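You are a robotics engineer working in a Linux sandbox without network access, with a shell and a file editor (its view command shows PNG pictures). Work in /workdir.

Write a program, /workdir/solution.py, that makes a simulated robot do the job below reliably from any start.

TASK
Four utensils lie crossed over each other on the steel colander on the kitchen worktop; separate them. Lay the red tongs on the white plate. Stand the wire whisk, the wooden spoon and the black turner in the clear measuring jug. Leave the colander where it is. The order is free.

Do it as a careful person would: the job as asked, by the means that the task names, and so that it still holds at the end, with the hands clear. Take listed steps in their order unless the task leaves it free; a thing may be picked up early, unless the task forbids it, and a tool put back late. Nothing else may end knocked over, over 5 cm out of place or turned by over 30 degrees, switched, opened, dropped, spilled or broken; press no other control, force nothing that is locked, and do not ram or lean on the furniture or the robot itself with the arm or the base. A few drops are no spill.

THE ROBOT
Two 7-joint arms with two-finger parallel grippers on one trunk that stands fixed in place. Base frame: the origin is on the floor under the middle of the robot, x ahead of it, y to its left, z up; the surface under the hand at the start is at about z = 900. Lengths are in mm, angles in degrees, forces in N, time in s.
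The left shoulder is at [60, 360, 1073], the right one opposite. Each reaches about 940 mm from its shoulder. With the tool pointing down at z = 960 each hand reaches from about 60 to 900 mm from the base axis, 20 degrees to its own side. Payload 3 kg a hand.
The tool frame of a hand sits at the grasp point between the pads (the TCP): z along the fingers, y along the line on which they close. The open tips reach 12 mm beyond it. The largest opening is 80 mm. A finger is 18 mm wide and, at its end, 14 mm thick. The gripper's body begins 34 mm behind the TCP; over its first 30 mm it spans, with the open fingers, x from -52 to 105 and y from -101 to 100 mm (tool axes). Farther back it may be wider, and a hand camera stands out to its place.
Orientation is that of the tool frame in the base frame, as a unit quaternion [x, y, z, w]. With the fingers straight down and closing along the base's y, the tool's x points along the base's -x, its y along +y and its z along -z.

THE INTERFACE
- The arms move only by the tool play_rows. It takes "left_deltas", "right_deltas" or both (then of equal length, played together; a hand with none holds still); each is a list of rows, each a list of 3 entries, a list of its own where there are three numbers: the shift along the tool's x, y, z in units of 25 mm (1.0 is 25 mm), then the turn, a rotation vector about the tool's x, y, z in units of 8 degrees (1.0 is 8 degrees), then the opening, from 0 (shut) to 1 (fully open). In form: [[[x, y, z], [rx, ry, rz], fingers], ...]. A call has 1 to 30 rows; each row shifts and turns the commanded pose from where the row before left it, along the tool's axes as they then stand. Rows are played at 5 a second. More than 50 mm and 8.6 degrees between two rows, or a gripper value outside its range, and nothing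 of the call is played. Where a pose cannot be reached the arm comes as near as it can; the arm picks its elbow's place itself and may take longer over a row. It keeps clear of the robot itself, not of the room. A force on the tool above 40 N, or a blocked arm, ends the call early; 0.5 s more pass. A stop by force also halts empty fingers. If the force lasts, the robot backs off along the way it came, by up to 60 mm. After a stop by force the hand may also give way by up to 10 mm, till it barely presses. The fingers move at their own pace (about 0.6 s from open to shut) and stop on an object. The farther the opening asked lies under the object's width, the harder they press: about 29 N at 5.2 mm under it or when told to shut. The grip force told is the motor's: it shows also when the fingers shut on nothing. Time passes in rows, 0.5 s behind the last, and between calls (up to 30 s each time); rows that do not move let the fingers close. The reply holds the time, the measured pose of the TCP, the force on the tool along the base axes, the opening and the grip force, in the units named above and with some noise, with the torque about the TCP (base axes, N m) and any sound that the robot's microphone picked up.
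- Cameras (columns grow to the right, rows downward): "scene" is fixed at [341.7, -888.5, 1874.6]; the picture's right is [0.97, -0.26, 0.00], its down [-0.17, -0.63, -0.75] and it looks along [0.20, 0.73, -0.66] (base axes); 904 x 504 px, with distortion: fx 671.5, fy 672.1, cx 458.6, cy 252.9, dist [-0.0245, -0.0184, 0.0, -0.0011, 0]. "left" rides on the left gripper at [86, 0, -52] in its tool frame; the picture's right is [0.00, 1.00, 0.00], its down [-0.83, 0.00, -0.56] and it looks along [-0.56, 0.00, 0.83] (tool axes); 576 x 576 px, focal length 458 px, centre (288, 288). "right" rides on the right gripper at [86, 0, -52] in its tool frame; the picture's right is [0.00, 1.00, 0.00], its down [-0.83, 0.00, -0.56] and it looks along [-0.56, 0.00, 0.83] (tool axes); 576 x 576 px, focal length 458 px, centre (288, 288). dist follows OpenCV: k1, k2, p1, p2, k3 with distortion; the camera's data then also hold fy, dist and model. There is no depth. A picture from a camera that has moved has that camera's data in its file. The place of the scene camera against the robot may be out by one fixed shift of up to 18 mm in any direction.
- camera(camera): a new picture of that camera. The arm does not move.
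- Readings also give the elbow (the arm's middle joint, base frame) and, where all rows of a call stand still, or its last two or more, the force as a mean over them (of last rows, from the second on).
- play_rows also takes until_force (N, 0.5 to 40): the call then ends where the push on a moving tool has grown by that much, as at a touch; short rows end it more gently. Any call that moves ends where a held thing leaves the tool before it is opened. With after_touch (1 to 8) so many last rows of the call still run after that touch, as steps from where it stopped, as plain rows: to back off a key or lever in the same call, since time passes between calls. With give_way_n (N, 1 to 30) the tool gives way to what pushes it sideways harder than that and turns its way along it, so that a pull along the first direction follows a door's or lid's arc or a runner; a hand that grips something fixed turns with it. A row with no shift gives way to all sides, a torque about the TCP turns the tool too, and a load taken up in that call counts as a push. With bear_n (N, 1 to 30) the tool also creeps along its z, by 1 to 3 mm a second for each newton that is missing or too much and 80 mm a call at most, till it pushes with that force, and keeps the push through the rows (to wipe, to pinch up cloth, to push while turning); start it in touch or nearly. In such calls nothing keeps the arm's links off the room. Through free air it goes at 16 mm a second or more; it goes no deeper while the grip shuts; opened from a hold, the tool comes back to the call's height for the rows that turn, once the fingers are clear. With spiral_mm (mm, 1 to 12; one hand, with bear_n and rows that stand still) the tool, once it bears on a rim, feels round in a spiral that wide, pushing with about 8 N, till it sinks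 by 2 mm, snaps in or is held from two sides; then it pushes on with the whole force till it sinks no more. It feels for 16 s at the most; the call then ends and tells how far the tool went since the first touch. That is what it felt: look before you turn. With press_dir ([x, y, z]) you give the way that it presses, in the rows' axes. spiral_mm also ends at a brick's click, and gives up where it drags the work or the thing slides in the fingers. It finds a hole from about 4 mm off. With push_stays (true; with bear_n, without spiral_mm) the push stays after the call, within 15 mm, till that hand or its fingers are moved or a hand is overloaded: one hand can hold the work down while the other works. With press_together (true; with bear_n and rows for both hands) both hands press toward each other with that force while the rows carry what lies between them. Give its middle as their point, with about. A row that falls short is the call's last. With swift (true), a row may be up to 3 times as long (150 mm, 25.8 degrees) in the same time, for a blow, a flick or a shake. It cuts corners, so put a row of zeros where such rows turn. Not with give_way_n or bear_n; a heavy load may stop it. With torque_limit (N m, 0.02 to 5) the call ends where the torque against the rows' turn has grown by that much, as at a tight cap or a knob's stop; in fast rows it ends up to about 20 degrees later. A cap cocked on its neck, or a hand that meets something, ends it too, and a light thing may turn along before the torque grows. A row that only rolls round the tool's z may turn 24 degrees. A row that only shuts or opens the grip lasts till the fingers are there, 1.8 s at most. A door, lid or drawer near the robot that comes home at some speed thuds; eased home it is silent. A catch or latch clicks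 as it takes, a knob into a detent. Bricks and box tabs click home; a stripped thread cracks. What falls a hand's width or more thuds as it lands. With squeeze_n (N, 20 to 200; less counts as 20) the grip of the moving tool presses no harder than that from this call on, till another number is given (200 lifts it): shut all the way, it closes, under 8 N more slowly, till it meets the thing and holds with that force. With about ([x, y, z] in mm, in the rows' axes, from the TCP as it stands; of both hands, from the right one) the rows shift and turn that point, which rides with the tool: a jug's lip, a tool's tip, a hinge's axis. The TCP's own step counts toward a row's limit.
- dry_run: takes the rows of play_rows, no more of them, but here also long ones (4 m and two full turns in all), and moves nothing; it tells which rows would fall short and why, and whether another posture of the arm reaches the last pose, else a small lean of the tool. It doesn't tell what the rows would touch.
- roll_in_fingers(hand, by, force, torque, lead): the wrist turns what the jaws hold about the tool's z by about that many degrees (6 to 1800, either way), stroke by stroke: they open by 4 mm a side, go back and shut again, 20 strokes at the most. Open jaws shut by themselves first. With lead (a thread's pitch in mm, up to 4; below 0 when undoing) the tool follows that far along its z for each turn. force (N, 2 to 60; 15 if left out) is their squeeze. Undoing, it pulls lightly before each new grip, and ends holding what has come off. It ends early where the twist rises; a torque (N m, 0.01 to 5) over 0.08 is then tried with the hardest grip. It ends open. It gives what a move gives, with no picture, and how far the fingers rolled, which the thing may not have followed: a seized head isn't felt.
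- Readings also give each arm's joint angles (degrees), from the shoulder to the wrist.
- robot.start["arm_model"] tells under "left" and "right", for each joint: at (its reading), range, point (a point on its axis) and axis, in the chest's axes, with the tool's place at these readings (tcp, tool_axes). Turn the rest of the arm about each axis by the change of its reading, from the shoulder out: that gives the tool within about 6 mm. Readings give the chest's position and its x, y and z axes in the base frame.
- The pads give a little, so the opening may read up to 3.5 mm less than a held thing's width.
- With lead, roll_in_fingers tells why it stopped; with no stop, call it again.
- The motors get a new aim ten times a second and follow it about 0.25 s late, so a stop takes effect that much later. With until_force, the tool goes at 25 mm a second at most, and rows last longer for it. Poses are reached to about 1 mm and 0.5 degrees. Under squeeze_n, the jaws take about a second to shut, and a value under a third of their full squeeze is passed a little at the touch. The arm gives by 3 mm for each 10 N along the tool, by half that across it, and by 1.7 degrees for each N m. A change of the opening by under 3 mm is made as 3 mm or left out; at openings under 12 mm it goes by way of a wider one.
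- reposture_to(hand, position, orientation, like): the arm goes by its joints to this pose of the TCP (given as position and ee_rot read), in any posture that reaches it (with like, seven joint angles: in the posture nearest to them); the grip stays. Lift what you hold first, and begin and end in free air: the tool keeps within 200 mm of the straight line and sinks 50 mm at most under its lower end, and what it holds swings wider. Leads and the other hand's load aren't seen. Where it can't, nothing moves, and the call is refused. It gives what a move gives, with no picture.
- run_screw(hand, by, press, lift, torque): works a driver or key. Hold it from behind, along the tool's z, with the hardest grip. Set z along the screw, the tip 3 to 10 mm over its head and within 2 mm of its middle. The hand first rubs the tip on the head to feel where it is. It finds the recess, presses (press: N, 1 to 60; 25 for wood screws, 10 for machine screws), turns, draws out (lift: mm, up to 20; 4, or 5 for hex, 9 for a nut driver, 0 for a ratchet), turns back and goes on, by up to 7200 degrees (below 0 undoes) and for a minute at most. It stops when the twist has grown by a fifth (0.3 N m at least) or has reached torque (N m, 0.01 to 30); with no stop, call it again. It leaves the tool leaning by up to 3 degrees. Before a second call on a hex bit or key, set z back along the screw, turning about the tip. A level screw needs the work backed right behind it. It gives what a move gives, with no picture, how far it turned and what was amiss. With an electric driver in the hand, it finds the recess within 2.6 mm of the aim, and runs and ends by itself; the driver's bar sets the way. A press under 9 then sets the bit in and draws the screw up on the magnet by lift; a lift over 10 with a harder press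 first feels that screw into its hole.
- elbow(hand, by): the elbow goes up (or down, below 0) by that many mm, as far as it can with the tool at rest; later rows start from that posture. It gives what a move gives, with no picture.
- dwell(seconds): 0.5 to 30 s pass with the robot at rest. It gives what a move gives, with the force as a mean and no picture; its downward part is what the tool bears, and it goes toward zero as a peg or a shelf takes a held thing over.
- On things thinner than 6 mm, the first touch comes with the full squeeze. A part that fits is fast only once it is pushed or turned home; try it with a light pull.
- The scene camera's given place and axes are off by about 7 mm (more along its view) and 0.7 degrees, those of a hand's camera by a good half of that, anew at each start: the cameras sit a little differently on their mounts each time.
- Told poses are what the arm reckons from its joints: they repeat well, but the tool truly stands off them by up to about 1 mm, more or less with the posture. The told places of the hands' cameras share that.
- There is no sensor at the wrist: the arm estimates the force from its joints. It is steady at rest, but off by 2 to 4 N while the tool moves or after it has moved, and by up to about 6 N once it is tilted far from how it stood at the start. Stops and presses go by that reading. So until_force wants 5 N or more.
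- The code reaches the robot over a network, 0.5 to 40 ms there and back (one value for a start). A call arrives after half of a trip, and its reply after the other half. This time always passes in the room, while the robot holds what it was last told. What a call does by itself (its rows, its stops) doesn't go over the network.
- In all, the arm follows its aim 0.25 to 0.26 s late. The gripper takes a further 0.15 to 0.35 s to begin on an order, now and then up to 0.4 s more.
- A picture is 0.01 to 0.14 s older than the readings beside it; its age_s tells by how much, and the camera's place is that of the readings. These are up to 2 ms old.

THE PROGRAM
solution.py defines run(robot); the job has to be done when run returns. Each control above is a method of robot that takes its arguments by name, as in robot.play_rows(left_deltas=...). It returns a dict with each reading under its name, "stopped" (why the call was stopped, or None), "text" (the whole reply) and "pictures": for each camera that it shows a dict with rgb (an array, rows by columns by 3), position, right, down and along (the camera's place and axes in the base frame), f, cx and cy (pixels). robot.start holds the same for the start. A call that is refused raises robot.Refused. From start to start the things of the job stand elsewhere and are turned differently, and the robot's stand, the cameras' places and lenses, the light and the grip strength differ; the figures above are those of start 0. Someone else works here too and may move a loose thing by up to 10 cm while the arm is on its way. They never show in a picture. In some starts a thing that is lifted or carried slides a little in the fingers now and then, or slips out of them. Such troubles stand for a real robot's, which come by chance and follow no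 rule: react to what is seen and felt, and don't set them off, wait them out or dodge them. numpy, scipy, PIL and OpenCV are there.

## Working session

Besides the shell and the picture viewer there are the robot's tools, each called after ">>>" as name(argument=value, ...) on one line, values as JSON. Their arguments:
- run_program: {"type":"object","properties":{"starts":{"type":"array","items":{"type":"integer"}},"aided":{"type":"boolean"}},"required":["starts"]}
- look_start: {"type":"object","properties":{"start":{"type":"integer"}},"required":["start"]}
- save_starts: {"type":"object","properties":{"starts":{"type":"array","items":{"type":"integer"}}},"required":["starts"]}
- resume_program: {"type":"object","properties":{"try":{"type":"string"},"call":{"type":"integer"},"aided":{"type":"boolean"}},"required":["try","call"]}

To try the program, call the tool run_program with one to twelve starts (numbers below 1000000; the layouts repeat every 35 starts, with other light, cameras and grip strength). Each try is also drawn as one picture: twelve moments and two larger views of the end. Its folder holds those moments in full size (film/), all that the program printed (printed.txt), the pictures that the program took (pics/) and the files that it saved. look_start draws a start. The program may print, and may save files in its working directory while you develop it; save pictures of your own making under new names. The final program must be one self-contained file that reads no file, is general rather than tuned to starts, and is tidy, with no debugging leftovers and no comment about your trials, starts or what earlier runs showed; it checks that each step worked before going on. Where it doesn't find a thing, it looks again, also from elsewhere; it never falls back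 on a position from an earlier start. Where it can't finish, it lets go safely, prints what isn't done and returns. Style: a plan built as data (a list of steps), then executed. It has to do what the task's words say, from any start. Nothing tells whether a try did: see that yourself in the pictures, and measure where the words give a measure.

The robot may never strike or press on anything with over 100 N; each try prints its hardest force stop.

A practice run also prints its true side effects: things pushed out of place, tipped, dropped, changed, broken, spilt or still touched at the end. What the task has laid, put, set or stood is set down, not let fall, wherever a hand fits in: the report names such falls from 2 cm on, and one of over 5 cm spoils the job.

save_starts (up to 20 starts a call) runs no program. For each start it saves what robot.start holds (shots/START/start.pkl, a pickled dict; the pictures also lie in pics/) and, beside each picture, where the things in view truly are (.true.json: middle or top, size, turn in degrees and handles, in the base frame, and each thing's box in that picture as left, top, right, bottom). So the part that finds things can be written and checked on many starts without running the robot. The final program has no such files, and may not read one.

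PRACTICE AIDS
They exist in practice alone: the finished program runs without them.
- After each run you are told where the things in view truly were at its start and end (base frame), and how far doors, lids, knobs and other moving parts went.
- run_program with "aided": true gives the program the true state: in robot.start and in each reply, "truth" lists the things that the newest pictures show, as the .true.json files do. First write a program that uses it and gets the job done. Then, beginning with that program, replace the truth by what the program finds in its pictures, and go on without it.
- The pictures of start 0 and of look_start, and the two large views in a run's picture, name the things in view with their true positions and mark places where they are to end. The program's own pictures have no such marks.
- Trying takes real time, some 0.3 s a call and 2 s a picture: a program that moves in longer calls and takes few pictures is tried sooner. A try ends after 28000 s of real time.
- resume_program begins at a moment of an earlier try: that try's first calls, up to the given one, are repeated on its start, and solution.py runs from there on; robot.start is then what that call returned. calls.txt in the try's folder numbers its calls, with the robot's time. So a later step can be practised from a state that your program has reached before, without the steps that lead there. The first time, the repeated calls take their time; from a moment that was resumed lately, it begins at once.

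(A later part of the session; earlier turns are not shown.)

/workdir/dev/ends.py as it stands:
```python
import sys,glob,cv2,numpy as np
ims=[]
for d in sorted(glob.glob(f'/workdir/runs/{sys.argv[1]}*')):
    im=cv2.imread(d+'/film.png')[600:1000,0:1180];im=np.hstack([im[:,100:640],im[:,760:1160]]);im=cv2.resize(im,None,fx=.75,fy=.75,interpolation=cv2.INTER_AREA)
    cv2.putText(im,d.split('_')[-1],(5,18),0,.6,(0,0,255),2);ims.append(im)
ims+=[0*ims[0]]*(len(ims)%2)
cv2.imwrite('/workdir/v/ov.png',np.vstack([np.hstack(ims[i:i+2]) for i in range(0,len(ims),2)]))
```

>>> run_program(starts=[2101,2102,2103,2104,2105,2106,2107,2109])

```text
start 2101: the program ran to its end; ended at 533 s after 263 calls; force stops 0; side effects: none; picture: runs/034_start2101/film.png
truly, at the start (base frame, mm): tongs middle [785.0, -85.0, 1048.0], turned -90.0 degrees; dinner plate middle [730.0, 145.0, 912.0], turned -90.0 degrees; whisk middle [899.0, -87.0, 1044.0], turned -79.0 degrees; measuring jug middle [777.0, -280.0, 972.0], turned -178.0 degrees; wooden spoon middle [810.0, -140.0, 1032.0], turned 0.0 degrees; turner middle [811.0, -51.0, 1032.0], turned 0.0 degrees; colander middle [810.0, -90.0, 962.0], turned 0.0 degrees; microwave timer dial middle [844.0, -189.0, 1500.0], turned to 0.0 degrees (shut 0.0, open 300.0); microwave power dial middle [844.0, -189.0, 1590.0], turned to 180.0 degrees (shut 0.0, open 180.0)
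truly, at the end (base frame, mm): tongs middle [733.0, 129.0, 939.0], turned -130.0 degrees; dinner plate middle [730.0, 145.0, 912.0], turned -90.0 degrees; whisk middle [783.0, -312.0, 1028.0], turned -77.0 degrees; measuring jug middle [771.0, -282.0, 972.0], turned -169.0 degrees; wooden spoon middle [758.0, -315.0, 1034.0], turned -95.0 degrees; turner middle [801.0, -224.0, 1042.0], turned 94.0 degrees; colander middle [810.0, -90.0, 962.0], turned 0.0 degrees; microwave timer dial middle [844.0, -189.0, 1500.0], turned to 0.0 degrees (shut 0.0, open 300.0); microwave power dial middle [844.0, -189.0, 1590.0], turned to 180.0 degrees (shut 0.0, open 180.0); microwave door middle [872.0, 36.0, 1542.0], turned to 0.0 degrees (shut 0.0, open 100.0); front left hob knob middle [573.0, -385.0, 815.0], turned to 0.0 degrees (shut 0.0, open 240.0); back left hob knob middle [573.0, -440.0, 815.0], turned to 0.0 degrees (shut 0.0, open 240.0); oven function knob middle [572.0, -508.0, 818.0], turned to 0.0 degrees (shut 0.0, open 120.0)
truly, parts that move: microwave timer dial turns from 0 (shut) to 300 (open) degrees: 0 at the start, 0 to 0 on the way, 0 at the end; microwave power dial turns from 0 (shut) to 180 (open) degrees: 180 at the start, 180 to 180 on the way, 180 at the end; front left hob knob turns from 0 (shut) to 240 (open) degrees: 0 at the start, 0 to 0 on the way, 0 at the end; back left hob knob turns from 0 (shut) to 240 (open) degrees: 0 at the start, 0 to 0 on the way, 0 at the end; oven function knob turns from 0 (shut) to 120 (open) degrees: 0 at the start, 0 to 0 on the way, 0 at the end; microwave door turns from 0 (shut) to 100 (open) degrees: 0 at the start, 0 to 0 on the way, 0 at the end; top kitchen drawer slides from 0 (shut) to 410 (open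) mm: 0 at the start, 0 to 0 on the way, 0 at the end; fridge door turns from 0 (shut) to 82 (open) degrees: 0 at the start, 0 to 0 on the way, 0 at the end
Planning anew: the turner was laid down for a new grasp.
All four utensils are in place.

start 2102: the program ran to its end; ended at 412 s after 212 calls; force stops 0; side effects: none; picture: runs/034_start2102/film.png
truly, at the start (base frame, mm): tongs middle [932.0, -174.0, 1048.0], turned 170.0 degrees; dinner plate middle [730.0, 145.0, 912.0], turned -90.0 degrees; whisk middle [910.0, -286.0, 1044.0], turned -179.0 degrees; measuring jug middle [666.0, -261.0, 972.0], turned 18.0 degrees; wooden spoon middle [874.0, -189.0, 1032.0], turned -100.0 degrees; turner middle [962.0, -206.0, 1032.0], turned -100.0 degrees; colander middle [923.0, -198.0, 962.0], turned -100.0 degrees
truly, at the end (base frame, mm): tongs middle [721.0, 130.0, 936.0], turned -180.0 degrees; dinner plate middle [730.0, 145.0, 912.0], turned -90.0 degrees; whisk middle [649.0, -295.0, 1029.0], turned -81.0 degrees; measuring jug middle [666.0, -261.0, 972.0], turned 18.0 degrees; wooden spoon middle [668.0, -226.0, 1032.0], turned 41.0 degrees; turner middle [613.0, -224.0, 1039.0], turned 117.0 degrees; colander middle [923.0, -198.0, 962.0], turned -101.0 degrees; front left hob knob middle [573.0, -385.0, 815.0], turned to 0.0 degrees (shut 0.0, open 240.0); back left hob knob middle [573.0, -440.0, 815.0], turned to 0.0 degrees (shut 0.0, open 240.0); oven function knob middle [572.0, -508.0, 818.0], turned to 0.0 degrees (shut 0.0, open 120.0)
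truly, parts that move: front left hob knob turns from 0 (shut) to 240 (open) degrees: 0 at the start, 0 to 0 on the way, 0 at the end; back left hob knob turns from 0 (shut) to 240 (open) degrees: 0 at the start, 0 to 0 on the way, 0 at the end; oven function knob turns from 0 (shut) to 120 (open) degrees: 0 at the start, 0 to 0 on the way, 0 at the end; microwave door turns from 0 (shut) to 100 (open) degrees: 0 at the start, 0 to 0 on the way, 0 at the end; top kitchen drawer slides from 0 (shut) to 410 (open) mm: 0 at the start, 0 to 0 on the way, 0 at the end; middle kitchen drawer slides from 0 (shut) to 410 (open) mm: 0 at the start, 0 to 0 on the way, 0 at the end; oven temperature knob turns from 0 (shut) to 250 (open) degrees: 0 at the start, 0 to 0 on the way, 0 at the end; hood light switch turns from -7 (shut) to 7 (open) degrees: 7 at the start, 7 to 7 on the way, 7 at the end
All four utensils are in place.

start 2103: the program ran to its end; ended at 701 s after 360 calls; force stops 0; side effects: none; picture: runs/034_start2103/film.png
truly, at the start (base frame, mm): tongs middle [839.0, -112.0, 1048.0], turned -99.0 degrees; dinner plate middle [663.0, 173.0, 912.0], turned -170.0 degrees; whisk middle [951.0, -131.0, 1044.0], turned -87.0 degrees; measuring jug middle [624.0, -265.0, 972.0], turned -90.0 degrees; wooden spoon middle [856.0, -169.0, 1032.0], turned -9.0 degrees; turner middle [870.0, -81.0, 1032.0], turned -9.0 degrees; colander middle [863.0, -120.0, 962.0], turned -9.0 degrees
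truly, at the end (base frame, mm): tongs middle [660.0, 154.0, 939.0], turned -150.0 degrees; dinner plate middle [663.0, 173.0, 912.0], turned -170.0 degrees; whisk middle [622.0, -280.0, 1031.0], turned -99.0 degrees; measuring jug middle [624.0, -264.0, 972.0], turned -90.0 degrees; wooden spoon middle [599.0, -281.0, 1030.0], turned -116.0 degrees; turner middle [636.0, -187.0, 1043.0], turned 55.0 degrees; colander middle [864.0, -123.0, 962.0], turned -6.0 degrees
truly, parts that move: front left hob knob turns from 0 (shut) to 240 (open) degrees: 0 at the start, 0 to 0 on the way, 0 at the end; back left hob knob turns from 0 (shut) to 240 (open) degrees: 0 at the start, 0 to 0 on the way, 0 at the end; oven function knob turns from 0 (shut) to 120 (open) degrees: 0 at the start, 0 to 0 on the way, 0 at the end; top kitchen drawer slides from 0 (shut) to 410 (open) mm: 0 at the start, 0 to 0 on the way, 0 at the end; fridge door turns from 0 (shut) to 82 (open) degrees: 0 at the start, 0 to 0 on the way, 0 at the end; microwave door turns from 0 (shut) to 100 (open) degrees: 0 at the start, 0 to 0 on the way, 0 at the end; hood fan slider slides from 0 (shut) to 60 (open) mm: 0 at the start, 0 to 0 on the way, 0 at the end; oven temperature knob turns from 0 (shut) to 250 (open) degrees: 0 at the start, 0 to 0 on the way, 0 at the end
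Trouble in put: the turner slipped out of the fingers.
Planning anew: the turner was laid down for a new grasp.
All four utensils are in place.

start 2104: the program ran to its end; ended at 491 s after 260 calls; force stops 0; side effects: none; picture: runs/034_start2104/film.png
truly, at the start (base frame, mm): tongs middle [916.0, -67.0, 1048.0], turned 90.0 degrees; dinner plate middle [672.0, 216.0, 912.0], turned -10.0 degrees; whisk middle [802.0, -65.0, 1044.0], turned 101.0 degrees; measuring jug middle [614.0, -198.0, 972.0], turned -36.0 degrees; wooden spoon middle [891.0, -13.0, 1032.0], turned 180.0 degrees; turner middle [890.0, -102.0, 1032.0], turned 179.0 degrees; colander middle [891.0, -62.0, 962.0], turned 180.0 degrees; microwave timer dial middle [794.0, -139.0, 1500.0], turned to 0.0 degrees (shut 0.0, open 300.0); microwave power dial middle [794.0, -139.0, 1590.0], turned to 180.0 degrees (shut 0.0, open 180.0)
truly, at the end (base frame, mm): tongs middle [686.0, 256.0, 935.0], turned 26.0 degrees; dinner plate middle [672.0, 216.0, 912.0], turned -10.0 degrees; whisk middle [609.0, -223.0, 1028.0], turned -83.0 degrees; measuring jug middle [614.0, -198.0, 972.0], turned -36.0 degrees; wooden spoon middle [603.0, -147.0, 1031.0], turned 112.0 degrees; turner middle [552.0, -149.0, 1037.0], turned 123.0 degrees; colander middle [891.0, -62.0, 962.0], turned 179.0 degrees; microwave timer dial middle [794.0, -139.0, 1500.0], turned to 0.0 degrees (shut 0.0, open 300.0); microwave door middle [822.0, 86.0, 1542.0], turned to 0.0 degrees (shut 0.0, open 100.0); front left hob knob middle [523.0, -335.0, 815.0], turned to 0.0 degrees (shut 0.0, open 240.0); back left hob knob middle [523.0, -390.0, 815.0], turned to 0.0 degrees (shut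 0.0, open 240.0)
truly, parts that move: microwave timer dial turns from 0 (shut) to 300 (open) degrees: 0 at the start, 0 to 0 on the way, 0 at the end; microwave power dial turns from 0 (shut) to 180 (open) degrees: 180 at the start, 180 to 180 on the way, 180 at the end; front left hob knob turns from 0 (shut) to 240 (open) degrees: 0 at the start, 0 to 0 on the way, 0 at the end; back left hob knob turns from 0 (shut) to 240 (open) degrees: 0 at the start, 0 to 0 on the way, 0 at the end; microwave door turns from 0 (shut) to 100 (open) degrees: 0 at the start, 0 to 0 on the way, 0 at the end; top kitchen drawer slides from 0 (shut) to 410 (open) mm: 0 at the start, 0 to 0 on the way, 0 at the end; middle kitchen drawer slides from 0 (shut) to 410 (open) mm: 0 at the start, 0 to 0 on the way, 0 at the end; oven function knob turns from 0 (shut) to 120 (open) degrees: 0 at the start, 0 to 0 on the way, 0 at the end
Planning anew: it is hard to reach the tongs.
All four utensils are in place.

start 2105: the program ran to its end; ended at 456 s after 230 calls; force stops 0; side effects: none; picture: runs/034_start2105/film.png
truly, at the start (base frame, mm): tongs middle [834.0, -136.0, 1048.0], turned -175.0 degrees; dinner plate middle [758.0, 169.0, 912.0], turned -151.0 degrees; whisk middle [843.0, -249.0, 1044.0], turned -164.0 degrees; measuring jug middle [607.0, -259.0, 972.0], turned 167.0 degrees; wooden spoon middle [783.0, -166.0, 1032.0], turned -85.0 degrees; turner middle [871.0, -158.0, 1032.0], turned -85.0 degrees; colander middle [832.0, -161.0, 962.0], turned -85.0 degrees; microwave timer dial middle [794.0, -189.0, 1500.0], turned to 0.0 degrees (shut 0.0, open 300.0); microwave door middle [822.0, 36.0, 1542.0], turned to 0.0 degrees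 (shut 0.0, open 100.0); microwave power dial middle [794.0, -189.0, 1590.0], turned to 180.0 degrees (shut 0.0, open 180.0)
truly, at the end (base frame, mm): tongs middle [752.0, 150.0, 939.0], turned -150.0 degrees; dinner plate middle [758.0, 169.0, 912.0], turned -151.0 degrees; whisk middle [612.0, -291.0, 1029.0], turned -80.0 degrees; measuring jug middle [607.0, -259.0, 972.0], turned 166.0 degrees; wooden spoon middle [620.0, -220.0, 1031.0], turned 114.0 degrees; turner middle [583.0, -223.0, 1043.0], turned 112.0 degrees; colander middle [832.0, -161.0, 962.0], turned -85.0 degrees; microwave timer dial middle [794.0, -189.0, 1500.0], turned to 0.0 degrees (shut 0.0, open 300.0); microwave door middle [822.0, 36.0, 1542.0], turned to 0.0 degrees (shut 0.0, open 100.0); hood fan slider middle [825.0, -630.0, 1390.0], slid to 0.0 (shut 0.0, open 60.0); front left hob knob middle [523.0, -385.0, 815.0], turned to 0.0 degrees (shut 0.0, open 240.0); back left hob knob middle [523.0, -440.0, 815.0], turned to 0.0 degrees (shut 0.0, open 240.0); microwave power dial middle [794.0, -189.0, 1590.0], turned to 180.0 degrees (shut 0.0, open 180.0); oven function knob middle [522.0, -508.0, 818.0], turned to 0.0 degrees (shut 0.0, open 120.0)
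truly, parts that move: microwave timer dial turns from 0 (shut) to 300 (open) degrees: 0 at the start, 0 to 0 on the way, 0 at the end; microwave door turns from 0 (shut) to 100 (open) degrees: 0 at the start, 0 to 0 on the way, 0 at the end; microwave power dial turns from 0 (shut) to 180 (open) degrees: 180 at the start, 180 to 180 on the way, 180 at the end; front left hob knob turns from 0 (shut) to 240 (open) degrees: 0 at the start, 0 to 0 on the way, 0 at the end; back left hob knob turns from 0 (shut) to 240 (open) degrees: 0 at the start, 0 to 0 on the way, 0 at the end; oven function knob turns from 0 (shut) to 120 (open) degrees: 0 at the start, 0 to 0 on the way, 0 at the end; top kitchen drawer slides from 0 (shut) to 410 (open) mm: 0 at the start, 0 to 0 on the way, 0 at the end; fridge door turns from 0 (shut) to 82 (open) degrees: 0 at the start, 0 to 0 on the way, 0 at the end
All four utensils are in place.

start 2106: the program ran to its end; ended at 494 s after 230 calls; force stops 0; side effects: none; picture: runs/034_start2106/film.png
truly, at the start (base frame, mm): tongs middle [916.0, -185.0, 1048.0], turned 87.0 degrees; dinner plate middle [779.0, 155.0, 912.0], turned -2.0 degrees; whisk middle [802.0, -178.0, 1044.0], turned 98.0 degrees; measuring jug middle [624.0, -265.0, 972.0], turned -90.0 degrees; wooden spoon middle [893.0, -130.0, 1032.0], turned 177.0 degrees; turner middle [888.0, -219.0, 1032.0], turned 177.0 degrees; colander middle [891.0, -179.0, 962.0], turned 177.0 degrees; hood light switch middle [825.0, -380.0, 1395.0], turned to 7.0 degrees (shut -7.0, open 7.0)
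truly, at the end (base frame, mm): tongs middle [805.0, 168.0, 938.0], turned 17.0 degrees; dinner plate middle [779.0, 155.0, 912.0], turned -2.0 degrees; whisk middle [618.0, -283.0, 1028.0], turned -82.0 degrees; measuring jug middle [623.0, -265.0, 972.0], turned -90.0 degrees; wooden spoon middle [636.0, -206.0, 1029.0], turned 94.0 degrees; turner middle [602.0, -199.0, 1043.0], turned 90.0 degrees; colander middle [891.0, -179.0, 962.0], turned 177.0 degrees; hood light switch middle [825.0, -380.0, 1395.0], turned to 7.0 degrees (shut -7.0, open 7.0)
truly, parts that move: hood light switch turns from -7 (shut) to 7 (open) degrees: 7 at the start, 7 to 7 on the way, 7 at the end; front left hob knob turns from 0 (shut) to 240 (open) degrees: 0 at the start, 0 to 0 on the way, 0 at the end; back left hob knob turns from 0 (shut) to 240 (open) degrees: 0 at the start, 0 to 0 on the way, 0 at the end; oven function knob turns from 0 (shut) to 120 (open) degrees: 0 at the start, 0 to 0 on the way, 0 at the end; top kitchen drawer slides from 0 (shut) to 410 (open) mm: 0 at the start, 0 to 0 on the way, 0 at the end; middle kitchen drawer slides from 0 (shut) to 410 (open) mm: 0 at the start, 0 to 0 on the way, 0 at the end; microwave timer dial turns from 0 (shut) to 300 (open) degrees: 0 at the start, 0 to 0 on the way, 0 at the end; microwave door turns from 0 (shut) to 100 (open) degrees: 0 at the start, 0 to 0 on the way, 0 at the end
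All four utensils are in place.

start 2107: the program ran to its end; ended at 554 s after 274 calls; force stops 0; side effects: none; picture: runs/034_start2107/film.png
truly, at the start (base frame, mm): tongs middle [733.0, -34.0, 1052.0], turned -90.0 degrees; dinner plate middle [680.0, 195.0, 912.0], turned -90.0 degrees; whisk middle [851.0, -35.0, 1044.0], turned -77.0 degrees; measuring jug middle [641.0, -214.0, 972.0], turned -86.0 degrees; wooden spoon middle [760.0, -89.0, 1032.0], turned 0.0 degrees; turner middle [761.0, -1.0, 1032.0], turned 0.0 degrees; colander middle [760.0, -40.0, 962.0], turned 0.0 degrees; microwave timer dial middle [794.0, -139.0, 1500.0], turned to 0.0 degrees (shut 0.0, open 300.0); microwave door middle [822.0, 86.0, 1542.0], turned to 0.0 degrees (shut 0.0, open 100.0)
truly, at the end (base frame, mm): tongs middle [695.0, 204.0, 939.0], turned -21.0 degrees; dinner plate middle [680.0, 195.0, 912.0], turned -90.0 degrees; whisk middle [638.0, -224.0, 1029.0], turned -80.0 degrees; measuring jug middle [643.0, -209.0, 972.0], turned -90.0 degrees; wooden spoon middle [612.0, -226.0, 1034.0], turned -101.0 degrees; turner middle [669.0, -245.0, 1043.0], turned -82.0 degrees; colander middle [760.0, -40.0, 962.0], turned 0.0 degrees; microwave timer dial middle [794.0, -139.0, 1500.0], turned to 0.0 degrees (shut 0.0, open 300.0); microwave door middle [822.0, 86.0, 1542.0], turned to 0.0 degrees (shut 0.0, open 100.0)
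truly, parts that move: microwave timer dial turns from 0 (shut) to 300 (open) degrees: 0 at the start, 0 to 0 on the way, 0 at the end; microwave door turns from 0 (shut) to 100 (open) degrees: 0 at the start, 0 to 0 on the way, 0 at the end; front left hob knob turns from 0 (shut) to 240 (open) degrees: 0 at the start, 0 to 0 on the way, 0 at the end; back left hob knob turns from 0 (shut) to 240 (open) degrees: 0 at the start, 0 to 0 on the way, 0 at the end; oven function knob turns from 0 (shut) to 120 (open) degrees: 0 at the start, 0 to 0 on the way, 0 at the end; top kitchen drawer slides from 0 (shut) to 410 (open) mm: 0 at the start, 0 to 0 on the way, 0 at the end; middle kitchen drawer slides from 0 (shut) to 410 (open) mm: 0 at the start, 0 to 0 on the way, 0 at the end; hood light switch turns from -7 (shut) to 7 (open) degrees: 7 at the start, 7 to 7 on the way, 7 at the end
All four utensils are in place.

start 2109: the program ran to its end; ended at 637 s after 293 calls; force stops 0; side effects: none; picture: runs/034_start2109/film.png
truly, at the start (base frame, mm): tongs middle [735.0, -35.0, 1048.0], turned -90.0 degrees; dinner plate middle [711.0, 220.0, 912.0], turned -88.0 degrees; whisk middle [832.0, -39.0, 1042.0], turned -96.0 degrees; measuring jug middle [829.0, -218.0, 972.0], turned -171.0 degrees; wooden spoon middle [760.0, -90.0, 1032.0], turned 0.0 degrees; turner middle [761.0, 0.0, 1032.0], turned 0.0 degrees; colander middle [760.0, -40.0, 962.0], turned 0.0 degrees; microwave timer dial middle [794.0, -138.0, 1500.0], turned to 0.0 degrees (shut 0.0, open 300.0); microwave door middle [822.0, 86.0, 1542.0], turned to 0.0 degrees (shut 0.0, open 100.0)
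truly, at the end (base frame, mm): tongs middle [728.0, 224.0, 939.0], turned -41.0 degrees; dinner plate middle [711.0, 220.0, 912.0], turned -88.0 degrees; whisk middle [829.0, -250.0, 1031.0], turned -158.0 degrees; measuring jug middle [829.0, -218.0, 972.0], turned -171.0 degrees; wooden spoon middle [883.0, -202.0, 1028.0], turned 17.0 degrees; turner middle [882.0, -172.0, 1043.0], turned 24.0 degrees; colander middle [760.0, -40.0, 962.0], turned 0.0 degrees; hood light switch middle [825.0, -330.0, 1395.0], turned to 7.0 degrees (shut -7.0, open 7.0); microwave timer dial middle [794.0, -138.0, 1500.0], turned to 0.0 degrees (shut 0.0, open 300.0); microwave door middle [822.0, 86.0, 1542.0], turned to 0.0 degrees (shut 0.0, open 100.0)
truly, parts that move: microwave timer dial turns from 0 (shut) to 300 (open) degrees: 0 at the start, 0 to 0 on the way, 0 at the end; microwave door turns from 0 (shut) to 100 (open) degrees: 0 at the start, 0 to 0 on the way, 0 at the end; front left hob knob turns from 0 (shut) to 240 (open) degrees: 0 at the start, 0 to 0 on the way, 0 at the end; back left hob knob turns from 0 (shut) to 240 (open) degrees: 0 at the start, 0 to 0 on the way, 0 at the end; oven function knob turns from 0 (shut) to 120 (open) degrees: 0 at the start, 0 to 0 on the way, 0 at the end; top kitchen drawer slides from 0 (shut) to 410 (open) mm: 0 at the start, 0 to 0 on the way, 0 at the end; middle kitchen drawer slides from 0 (shut) to 410 (open) mm: 0 at the start, 0 to 0 on the way, 0 at the end; hood light switch turns from -7 (shut) to 7 (open) degrees: 7 at the start, 7 to 7 on the way, 7 at the end
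Planning anew: the turner was laid down for a new grasp.
All four utensils are in place.
```

```bash
cd /workdir && python3 dev/ends.py 034 && md5sum solution.py && diff -r src /tmp/src_v14 && echo same && grep -n "truth" solution.py | head; wc solution.py
```

```text
3cafce2fa2704bbb08cd781f8af1d043  solution.py
same
  2273  14871 119760 solution.py
```

View /workdir/v/ov.png

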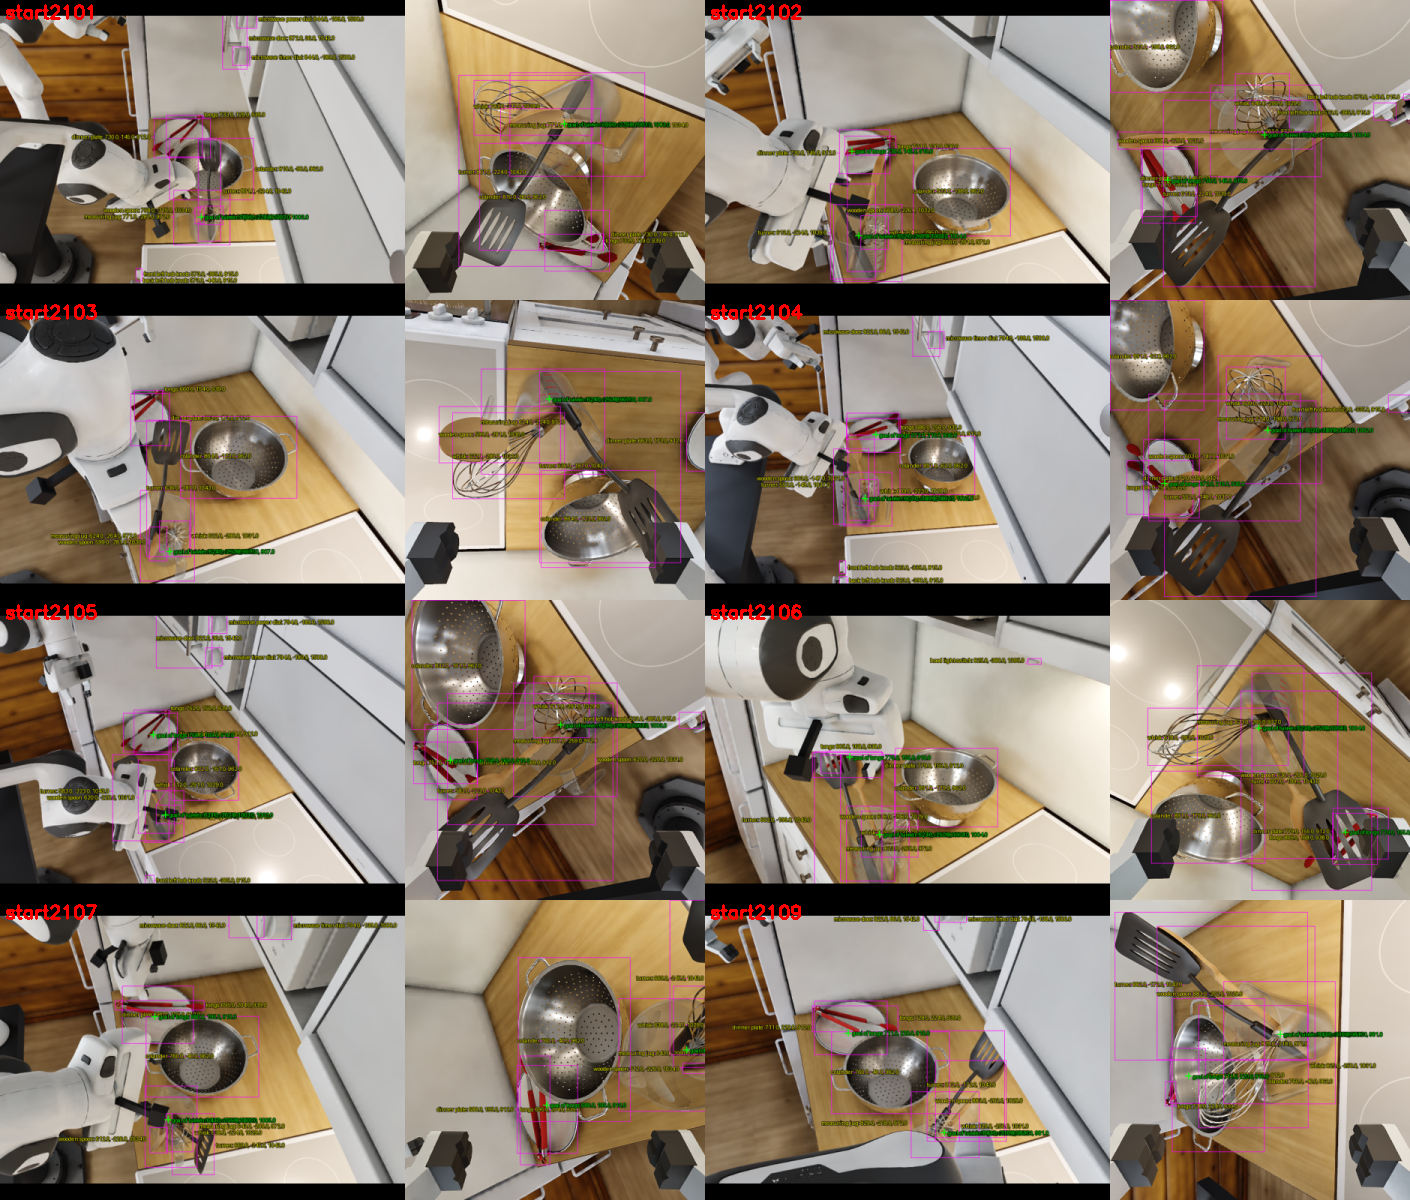

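>>> run_program(starts=[2112,2113,2117,2118,2119,2121,2124,2125], aided=false)

```text
start 2112: the program ran to its end; ended at 592 s after 292 calls; force stops 0; side effects: none; picture: runs/035_start2112/film.png
truly, at the start (base frame, mm): tongs middle [862.0, -23.0, 1048.0], turned 93.0 degrees; dinner plate middle [580.0, 245.0, 912.0], turned -90.0 degrees; whisk middle [748.0, -27.0, 1043.0], turned 102.0 degrees; measuring jug middle [576.0, -60.0, 972.0], turned -104.0 degrees; wooden spoon middle [834.0, 30.0, 1032.0], turned -178.0 degrees; turner middle [837.0, -59.0, 1032.0], turned -178.0 degrees; colander middle [836.0, -19.0, 962.0], turned -178.0 degrees; microwave timer dial middle [694.0, -88.0, 1500.0], turned to 0.0 degrees (shut 0.0, open 300.0); microwave door middle [722.0, 136.0, 1542.0], turned to 0.0 degrees (shut 0.0, open 100.0)
truly, at the end (base frame, mm): tongs middle [606.0, 260.0, 938.0], turned 24.0 degrees; dinner plate middle [580.0, 245.0, 912.0], turned -90.0 degrees; whisk middle [595.0, -10.0, 1025.0], turned 84.0 degrees; measuring jug middle [575.0, -60.0, 972.0], turned -104.0 degrees; wooden spoon middle [569.0, -85.0, 1030.0], turned -86.0 degrees; turner middle [550.0, 0.0, 1047.0], turned 92.0 degrees; colander middle [836.0, -19.0, 962.0], turned -178.0 degrees; microwave door middle [722.0, 136.0, 1542.0], turned to 0.0 degrees (shut 0.0, open 100.0); microwave timer dial middle [694.0, -88.0, 1500.0], turned to 0.0 degrees (shut 0.0, open 300.0); front left hob knob middle [423.0, -285.0, 815.0], turned to 0.0 degrees (shut 0.0, open 240.0)
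truly, parts that move: microwave timer dial turns from 0 (shut) to 300 (open) degrees: 0 at the start, 0 to 0 on the way, 0 at the end; microwave door turns from 0 (shut) to 100 (open) degrees: 0 at the start, 0 to 0 on the way, 0 at the end; top kitchen drawer slides from 0 (shut) to 410 (open) mm: 0 at the start, 0 to 0 on the way, 0 at the end; fridge door turns from 0 (shut) to 82 (open) degrees: 0 at the start, 0 to 0 on the way, 0 at the end; front left hob knob turns from 0 (shut) to 240 (open) degrees: 0 at the start, 0 to 0 on the way, 0 at the end; back left hob knob turns from 0 (shut) to 240 (open) degrees: 0 at the start, 0 to 0 on the way, 0 at the end; oven function knob turns from 0 (shut) to 120 (open) degrees: 0 at the start, 0 to 0 on the way, 0 at the end; oven temperature knob turns from 0 (shut) to 250 (open) degrees: 0 at the start, 0 to 0 on the way, 0 at the end
All four utensils are in place.

start 2113: the program ran to its end; ended at 506 s after 248 calls; force stops 0; side effects: none; picture: runs/035_start2113/film.png
truly, at the start (base frame, mm): tongs middle [785.0, -85.0, 1048.0], turned -90.0 degrees; dinner plate middle [815.0, 173.0, 912.0], turned 11.0 degrees; whisk middle [899.0, -87.0, 1044.0], turned -79.0 degrees; measuring jug middle [674.0, -265.0, 972.0], turned -90.0 degrees; wooden spoon middle [810.0, -140.0, 1032.0], turned 0.0 degrees; turner middle [811.0, -51.0, 1032.0], turned 0.0 degrees; colander middle [810.0, -90.0, 962.0], turned 0.0 degrees; microwave timer dial middle [844.0, -189.0, 1500.0], turned to 0.0 degrees (shut 0.0, open 300.0)
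truly, at the end (base frame, mm): tongs middle [790.0, 156.0, 938.0], turned -140.0 degrees; dinner plate middle [815.0, 173.0, 912.0], turned 11.0 degrees; whisk middle [676.0, -279.0, 1029.0], turned -62.0 degrees; measuring jug middle [674.0, -265.0, 972.0], turned -90.0 degrees; wooden spoon middle [650.0, -289.0, 1036.0], turned -85.0 degrees; turner middle [712.0, -292.0, 1042.0], turned -66.0 degrees; colander middle [810.0, -90.0, 962.0], turned 0.0 degrees; hood light switch middle [875.0, -380.0, 1395.0], turned to 7.0 degrees (shut -7.0, open 7.0); microwave timer dial middle [844.0, -189.0, 1500.0], turned to 0.0 degrees (shut 0.0, open 300.0); back left hob knob middle [573.0, -440.0, 815.0], turned to 0.0 degrees (shut 0.0, open 240.0); front left hob knob middle [573.0, -385.0, 815.0], turned to 0.0 degrees (shut 0.0, open 240.0); oven function knob middle [572.0, -508.0, 818.0], turned to 0.0 degrees (shut 0.0, open 120.0)
truly, parts that move: microwave timer dial turns from 0 (shut) to 300 (open) degrees: 0 at the start, 0 to 0 on the way, 0 at the end; front left hob knob turns from 0 (shut) to 240 (open) degrees: 0 at the start, 0 to 0 on the way, 0 at the end; back left hob knob turns from 0 (shut) to 240 (open) degrees: 0 at the start, 0 to 0 on the way, 0 at the end; oven function knob turns from 0 (shut) to 120 (open) degrees: 0 at the start, 0 to 0 on the way, 0 at the end; microwave door turns from 0 (shut) to 100 (open) degrees: 0 at the start, 0 to 0 on the way, 0 at the end; top kitchen drawer slides from 0 (shut) to 410 (open) mm: 0 at the start, 0 to 0 on the way, 0 at the end; middle kitchen drawer slides from 0 (shut) to 410 (open) mm: 0 at the start, 0 to 0 on the way, 0 at the end; oven temperature knob turns from 0 (shut) to 250 (open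) degrees: 0 at the start, 0 to 0 on the way, 0 at the end
All four utensils are in place.

start 2117: the program ran to its end; ended at 423 s after 216 calls; force stops 0; side effects: none; picture: runs/035_start2117/film.png
truly, at the start (base frame, mm): tongs middle [735.0, -85.0, 1048.0], turned -90.0 degrees; dinner plate middle [686.0, 171.0, 912.0], turned -90.0 degrees; whisk middle [849.0, -87.0, 1044.0], turned -79.0 degrees; measuring jug middle [624.0, -265.0, 972.0], turned -90.0 degrees; wooden spoon middle [760.0, -139.0, 1032.0], turned 0.0 degrees; turner middle [761.0, -50.0, 1032.0], turned 0.0 degrees; colander middle [760.0, -90.0, 962.0], turned 0.0 degrees; microwave door middle [822.0, 36.0, 1542.0], turned to 0.0 degrees (shut 0.0, open 100.0); microwave timer dial middle [794.0, -188.0, 1500.0], turned to 0.0 degrees (shut 0.0, open 300.0)
truly, at the end (base frame, mm): tongs middle [687.0, 153.0, 936.0], turned -150.0 degrees; dinner plate middle [686.0, 171.0, 912.0], turned -90.0 degrees; whisk middle [620.0, -279.0, 1029.0], turned -78.0 degrees; measuring jug middle [624.0, -264.0, 972.0], turned -90.0 degrees; wooden spoon middle [657.0, -279.0, 1035.0], turned -76.0 degrees; turner middle [589.0, -289.0, 1049.0], turned -99.0 degrees; colander middle [760.0, -90.0, 962.0], turned 0.0 degrees; microwave timer dial middle [794.0, -188.0, 1500.0], turned to 0.0 degrees (shut 0.0, open 300.0)
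truly, parts that move: microwave door turns from 0 (shut) to 100 (open) degrees: 0 at the start, 0 to 0 on the way, 0 at the end; microwave timer dial turns from 0 (shut) to 300 (open) degrees: 0 at the start, 0 to 0 on the way, 0 at the end; front left hob knob turns from 0 (shut) to 240 (open) degrees: 0 at the start, 0 to 0 on the way, 0 at the end; back left hob knob turns from 0 (shut) to 240 (open) degrees: 0 at the start, 0 to 0 on the way, 0 at the end; oven function knob turns from 0 (shut) to 120 (open) degrees: 0 at the start, 0 to 0 on the way, 0 at the end; top kitchen drawer slides from 0 (shut) to 410 (open) mm: 0 at the start, 0 to 0 on the way, 0 at the end; hood light switch turns from -7 (shut) to 7 (open) degrees: 7 at the start, 7 to 7 on the way, 7 at the end; fridge door turns from 0 (shut) to 82 (open) degrees: 0 at the start, 0 to 0 on the way, 0 at the end
All four utensils are in place.

start 2118: the program ran to its end; ended at 463 s after 233 calls; force stops 0; side effects: none; picture: runs/035_start2118/film.png
truly, at the start (base frame, mm): tongs middle [771.0, 537.0, 1048.0], turned -149.0 degrees; dinner plate middle [503.0, 729.0, 912.0], turned -126.0 degrees; whisk middle [819.0, 456.0, 1049.0], turned -150.0 degrees; measuring jug middle [639.0, 296.0, 972.0], turned -11.0 degrees; wooden spoon middle [738.0, 487.0, 1032.0], turned -59.0 degrees; turner middle [815.0, 533.0, 1032.0], turned -59.0 degrees; colander middle [781.0, 513.0, 962.0], turned -59.0 degrees; microwave door middle [591.0, 642.0, 1542.0], turned to 0.0 degrees (shut 0.0, open 100.0); microwave timer dial middle [730.0, 464.0, 1500.0], turned to 0.0 degrees (shut 0.0, open 300.0); microwave power dial middle [730.0, 464.0, 1590.0], turned to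 180.0 degrees (shut 0.0, open 180.0)
truly, at the end (base frame, mm): tongs middle [515.0, 715.0, 939.0], turned -101.0 degrees; dinner plate middle [503.0, 729.0, 912.0], turned -126.0 degrees; whisk middle [640.0, 275.0, 1030.0], turned -82.0 degrees; measuring jug middle [639.0, 296.0, 972.0], turned -11.0 degrees; wooden spoon middle [611.0, 341.0, 1033.0], turned 138.0 degrees; turner middle [603.0, 252.0, 1047.0], turned -85.0 degrees; colander middle [781.0, 513.0, 962.0], turned -59.0 degrees; microwave timer dial middle [730.0, 464.0, 1500.0], turned to 0.0 degrees (shut 0.0, open 300.0)
truly, parts that move: microwave door turns from 0 (shut) to 100 (open) degrees: 0 at the start, 0 to 0 on the way, 0 at the end; microwave timer dial turns from 0 (shut) to 300 (open) degrees: 0 at the start, 0 to 0 on the way, 0 at the end; microwave power dial turns from 0 (shut) to 180 (open) degrees: 180 at the start, 180 to 180 on the way, 180 at the end; front left hob knob turns from 0 (shut) to 240 (open) degrees: 0 at the start, 0 to 0 on the way, 0 at the end; back left hob knob turns from 0 (shut) to 240 (open) degrees: 0 at the start, 0 to 0 on the way, 0 at the end; oven function knob turns from 0 (shut) to 120 (open) degrees: 0 at the start, 0 to 0 on the way, 0 at the end; microwave turntable turns from 0 (shut) to 90 (open) degrees: 0 at the start, 0 to 0 on the way, 0 at the end; top kitchen drawer slides from 0 (shut) to 410 (open) mm: 0 at the start, 0 to 0 on the way, 0 at the end
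All four utensils are in place.

start 2119: the program ran to its end; ended at 497 s after 249 calls; force stops 0; side effects: none; picture: runs/035_start2119/film.png
truly, at the start (base frame, mm): tongs middle [785.0, -135.0, 1048.0], turned -90.0 degrees; dinner plate middle [930.0, 124.0, 912.0], turned -179.0 degrees; whisk middle [899.0, -137.0, 1044.0], turned -79.0 degrees; measuring jug middle [674.0, -315.0, 972.0], turned -90.0 degrees; wooden spoon middle [810.0, -190.0, 1032.0], turned 0.0 degrees; turner middle [811.0, -101.0, 1032.0], turned 0.0 degrees; colander middle [810.0, -140.0, 962.0], turned 0.0 degrees; microwave timer dial middle [844.0, -239.0, 1500.0], turned to 0.0 degrees (shut 0.0, open 300.0)
truly, at the end (base frame, mm): tongs middle [939.0, 137.0, 939.0], turned 8.0 degrees; dinner plate middle [930.0, 124.0, 912.0], turned -179.0 degrees; whisk middle [685.0, -326.0, 1031.0], turned -71.0 degrees; measuring jug middle [674.0, -315.0, 972.0], turned -90.0 degrees; wooden spoon middle [671.0, -255.0, 1025.0], turned 85.0 degrees; turner middle [642.0, -346.0, 1043.0], turned -101.0 degrees; colander middle [810.0, -140.0, 962.0], turned 0.0 degrees; microwave door middle [872.0, -14.0, 1542.0], turned to 0.0 degrees (shut 0.0, open 100.0); microwave timer dial middle [844.0, -239.0, 1500.0], turned to 0.0 degrees (shut 0.0, open 300.0); front left hob knob middle [573.0, -435.0, 815.0], turned to 0.0 degrees (shut 0.0, open 240.0)
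truly, parts that move: microwave timer dial turns from 0 (shut) to 300 (open) degrees: 0 at the start, 0 to 0 on the way, 0 at the end; front left hob knob turns from 0 (shut) to 240 (open) degrees: 0 at the start, 0 to 0 on the way, 0 at the end; back left hob knob turns from 0 (shut) to 240 (open) degrees: 0 at the start, 0 to 0 on the way, 0 at the end; microwave door turns from 0 (shut) to 100 (open) degrees: 0 at the start, 0 to 0 on the way, 0 at the end; top kitchen drawer slides from 0 (shut) to 410 (open) mm: 0 at the start, 0 to 0 on the way, 0 at the end; middle kitchen drawer slides from 0 (shut) to 410 (open) mm: 0 at the start, 0 to 0 on the way, 0 at the end; oven function knob turns from 0 (shut) to 120 (open) degrees: 0 at the start, 0 to 0 on the way, 0 at the end; oven temperature knob turns from 0 (shut) to 250 (open) degrees: 0 at the start, 0 to 0 on the way, 0 at the end
All four utensils are in place.

start 2121: the program ran to its end; ended at 584 s after 290 calls; force stops 0; side effects: none; picture: runs/035_start2121/film.png
truly, at the start (base frame, mm): tongs middle [793.0, 106.0, 1048.0], turned -175.0 degrees; dinner plate middle [530.0, 295.0, 912.0], turned -90.0 degrees; whisk middle [802.0, -8.0, 1044.0], turned -164.0 degrees; measuring jug middle [558.0, -119.0, 972.0], turned -170.0 degrees; wooden spoon middle [742.0, 76.0, 1032.0], turned -85.0 degrees; turner middle [830.0, 83.0, 1032.0], turned -85.0 degrees; colander middle [791.0, 80.0, 962.0], turned -85.0 degrees; hood light switch middle [675.0, -230.0, 1395.0], turned to 7.0 degrees (shut -7.0, open 7.0)
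truly, at the end (base frame, mm): tongs middle [544.0, 299.0, 936.0], turned -40.0 degrees; dinner plate middle [530.0, 295.0, 912.0], turned -90.0 degrees; whisk middle [567.0, -144.0, 1036.0], turned -128.0 degrees; measuring jug middle [558.0, -119.0, 972.0], turned -171.0 degrees; wooden spoon middle [616.0, -108.0, 1025.0], turned 9.0 degrees; turner middle [622.0, -90.0, 1041.0], turned 8.0 degrees; colander middle [791.0, 80.0, 962.0], turned -85.0 degrees; hood light switch middle [675.0, -230.0, 1395.0], turned to 7.0 degrees (shut -7.0, open 7.0); top kitchen drawer middle [595.0, 135.0, 774.0], slid to 0.0 (shut 0.0, open 410.0)
truly, parts that move: hood light switch turns from -7 (shut) to 7 (open) degrees: 7 at the start, 7 to 7 on the way, 7 at the end; top kitchen drawer slides from 0 (shut) to 410 (open) mm: 0 at the start, 0 to 0 on the way, 0 at the end; middle kitchen drawer slides from 0 (shut) to 410 (open) mm: 0 at the start, 0 to 0 on the way, 0 at the end; microwave door turns from 0 (shut) to 100 (open) degrees: 0 at the start, 0 to 0 on the way, 0 at the end; oven temperature knob turns from 0 (shut) to 250 (open) degrees: 0 at the start, 0 to 0 on the way, 0 at the end; front left hob knob turns from 0 (shut) to 240 (open) degrees: 0 at the start, 0 to 0 on the way, 0 at the end; back left hob knob turns from 0 (shut) to 240 (open) degrees: 0 at the start, 0 to 0 on the way, 0 at the end; microwave timer dial turns from 0 (shut) to 300 (open) degrees: 0 at the start, 0 to 0 on the way, 0 at the end
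All four utensils are in place.

start 2124: the program ran to its end; ended at 422 s after 213 calls; force stops 0; side effects: none; picture: runs/035_start2124/film.png
truly, at the start (base frame, mm): tongs middle [833.0, -146.0, 1048.0], turned 169.0 degrees; dinner plate middle [717.0, 167.0, 912.0], turned -85.0 degrees; whisk middle [808.0, -258.0, 1044.0], turned 180.0 degrees; measuring jug middle [607.0, -266.0, 972.0], turned -173.0 degrees; wooden spoon middle [774.0, -160.0, 1032.0], turned -101.0 degrees; turner middle [862.0, -179.0, 1032.0], turned -102.0 degrees; colander middle [823.0, -170.0, 962.0], turned -101.0 degrees; hood light switch middle [825.0, -380.0, 1395.0], turned to 7.0 degrees (shut -7.0, open 7.0); microwave timer dial middle [794.0, -189.0, 1500.0], turned to 0.0 degrees (shut 0.0, open 300.0); microwave door middle [822.0, 36.0, 1542.0], turned to 0.0 degrees (shut 0.0, open 100.0)
truly, at the end (base frame, mm): tongs middle [716.0, 151.0, 936.0], turned -162.0 degrees; dinner plate middle [717.0, 167.0, 912.0], turned -85.0 degrees; whisk middle [606.0, -294.0, 1028.0], turned -105.0 degrees; measuring jug middle [607.0, -266.0, 972.0], turned -173.0 degrees; wooden spoon middle [643.0, -303.0, 1036.0], turned -94.0 degrees; turner middle [631.0, -212.0, 1044.0], turned 56.0 degrees; colander middle [823.0, -170.0, 962.0], turned -101.0 degrees; hood light switch middle [825.0, -380.0, 1395.0], turned to 7.0 degrees (shut -7.0, open 7.0); hood fan slider middle [825.0, -630.0, 1390.0], slid to 0.0 (shut 0.0, open 60.0); microwave timer dial middle [794.0, -189.0, 1500.0], turned to 0.0 degrees (shut 0.0, open 300.0); front left hob knob middle [523.0, -385.0, 815.0], turned to 0.0 degrees (shut 0.0, open 240.0); back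 left hob knob middle [523.0, -440.0, 815.0], turned to 0.0 degrees (shut 0.0, open 240.0); oven function knob middle [522.0, -508.0, 818.0], turned to 0.0 degrees (shut 0.0, open 120.0)
truly, parts that move: hood light switch turns from -7 (shut) to 7 (open) degrees: 7 at the start, 7 to 7 on the way, 7 at the end; microwave timer dial turns from 0 (shut) to 300 (open) degrees: 0 at the start, 0 to 0 on the way, 0 at the end; microwave door turns from 0 (shut) to 100 (open) degrees: 0 at the start, 0 to 0 on the way, 0 at the end; front left hob knob turns from 0 (shut) to 240 (open) degrees: 0 at the start, 0 to 0 on the way, 0 at the end; back left hob knob turns from 0 (shut) to 240 (open) degrees: 0 at the start, 0 to 0 on the way, 0 at the end; oven function knob turns from 0 (shut) to 120 (open) degrees: 0 at the start, 0 to 0 on the way, 0 at the end; microwave turntable turns from 0 (shut) to 90 (open) degrees: 0 at the start, 0 to 0 on the way, 0 at the end; hood fan slider slides from 0 (shut) to 60 (open) mm: 0 at the start, 0 to 0 on the way, 0 at the end
All four utensils are in place.

start 2125: the program ran to its end; ended at 539 s after 260 calls; force stops 0; side effects: none; picture: runs/035_start2125/film.png
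truly, at the start (base frame, mm): tongs middle [932.0, -187.0, 1048.0], turned 75.0 degrees; dinner plate middle [630.0, 145.0, 912.0], turned -90.0 degrees; whisk middle [823.0, -155.0, 1043.0], turned 84.0 degrees; measuring jug middle [574.0, -265.0, 972.0], turned -90.0 degrees; wooden spoon middle [922.0, -128.0, 1032.0], turned 164.0 degrees; turner middle [898.0, -213.0, 1032.0], turned 164.0 degrees; colander middle [909.0, -175.0, 962.0], turned 164.0 degrees
truly, at the end (base frame, mm): tongs middle [636.0, 155.0, 936.0], turned 4.0 degrees; dinner plate middle [630.0, 145.0, 912.0], turned -90.0 degrees; whisk middle [589.0, -279.0, 1029.0], turned -94.0 degrees; measuring jug middle [573.0, -263.0, 972.0], turned -90.0 degrees; wooden spoon middle [598.0, -214.0, 1033.0], turned 25.0 degrees; turner middle [547.0, -198.0, 1038.0], turned 105.0 degrees; colander middle [909.0, -175.0, 962.0], turned 165.0 degrees
truly, parts that move: top kitchen drawer slides from 0 (shut) to 410 (open) mm: 0 at the start, 0 to 0 on the way, 0 at the end; front left hob knob turns from 0 (shut) to 240 (open) degrees: 0 at the start, 0 to 0 on the way, 0 at the end; back left hob knob turns from 0 (shut) to 240 (open) degrees: 0 at the start, 0 to 0 on the way, 0 at the end; middle kitchen drawer slides from 0 (shut) to 410 (open) mm: 0 at the start, 0 to 0 on the way, 0 at the end; microwave door turns from 0 (shut) to 100 (open) degrees: 0 at the start, 0 to 0 on the way, 0 at the end; hood light switch turns from -7 (shut) to 7 (open) degrees: 7 at the start, 7 to 7 on the way, 7 at the end; oven function knob turns from 0 (shut) to 120 (open) degrees: 0 at the start, 0 to 0 on the way, 0 at the end; oven temperature knob turns from 0 (shut) to 250 (open) degrees: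 0 at the start, 0 to 0 on the way, 0 at the end
All four utensils are in place.
```

```bash
cd /workdir && python3 dev/ends.py 035 && for d in runs/035_*; do echo "== $d"; cat $d/printed.txt | head -20; done
```

```text
== runs/035_start2112
All four utensils are in place.
== runs/035_start2113
All four utensils are in place.
== runs/035_start2117
All four utensils are in place.
== runs/035_start2118
All four utensils are in place.
== runs/035_start2119
All four utensils are in place.
== runs/035_start2121
All four utensils are in place.
== runs/035_start2124
All four utensils are in place.
== runs/035_start2125
All four utensils are in place.
```

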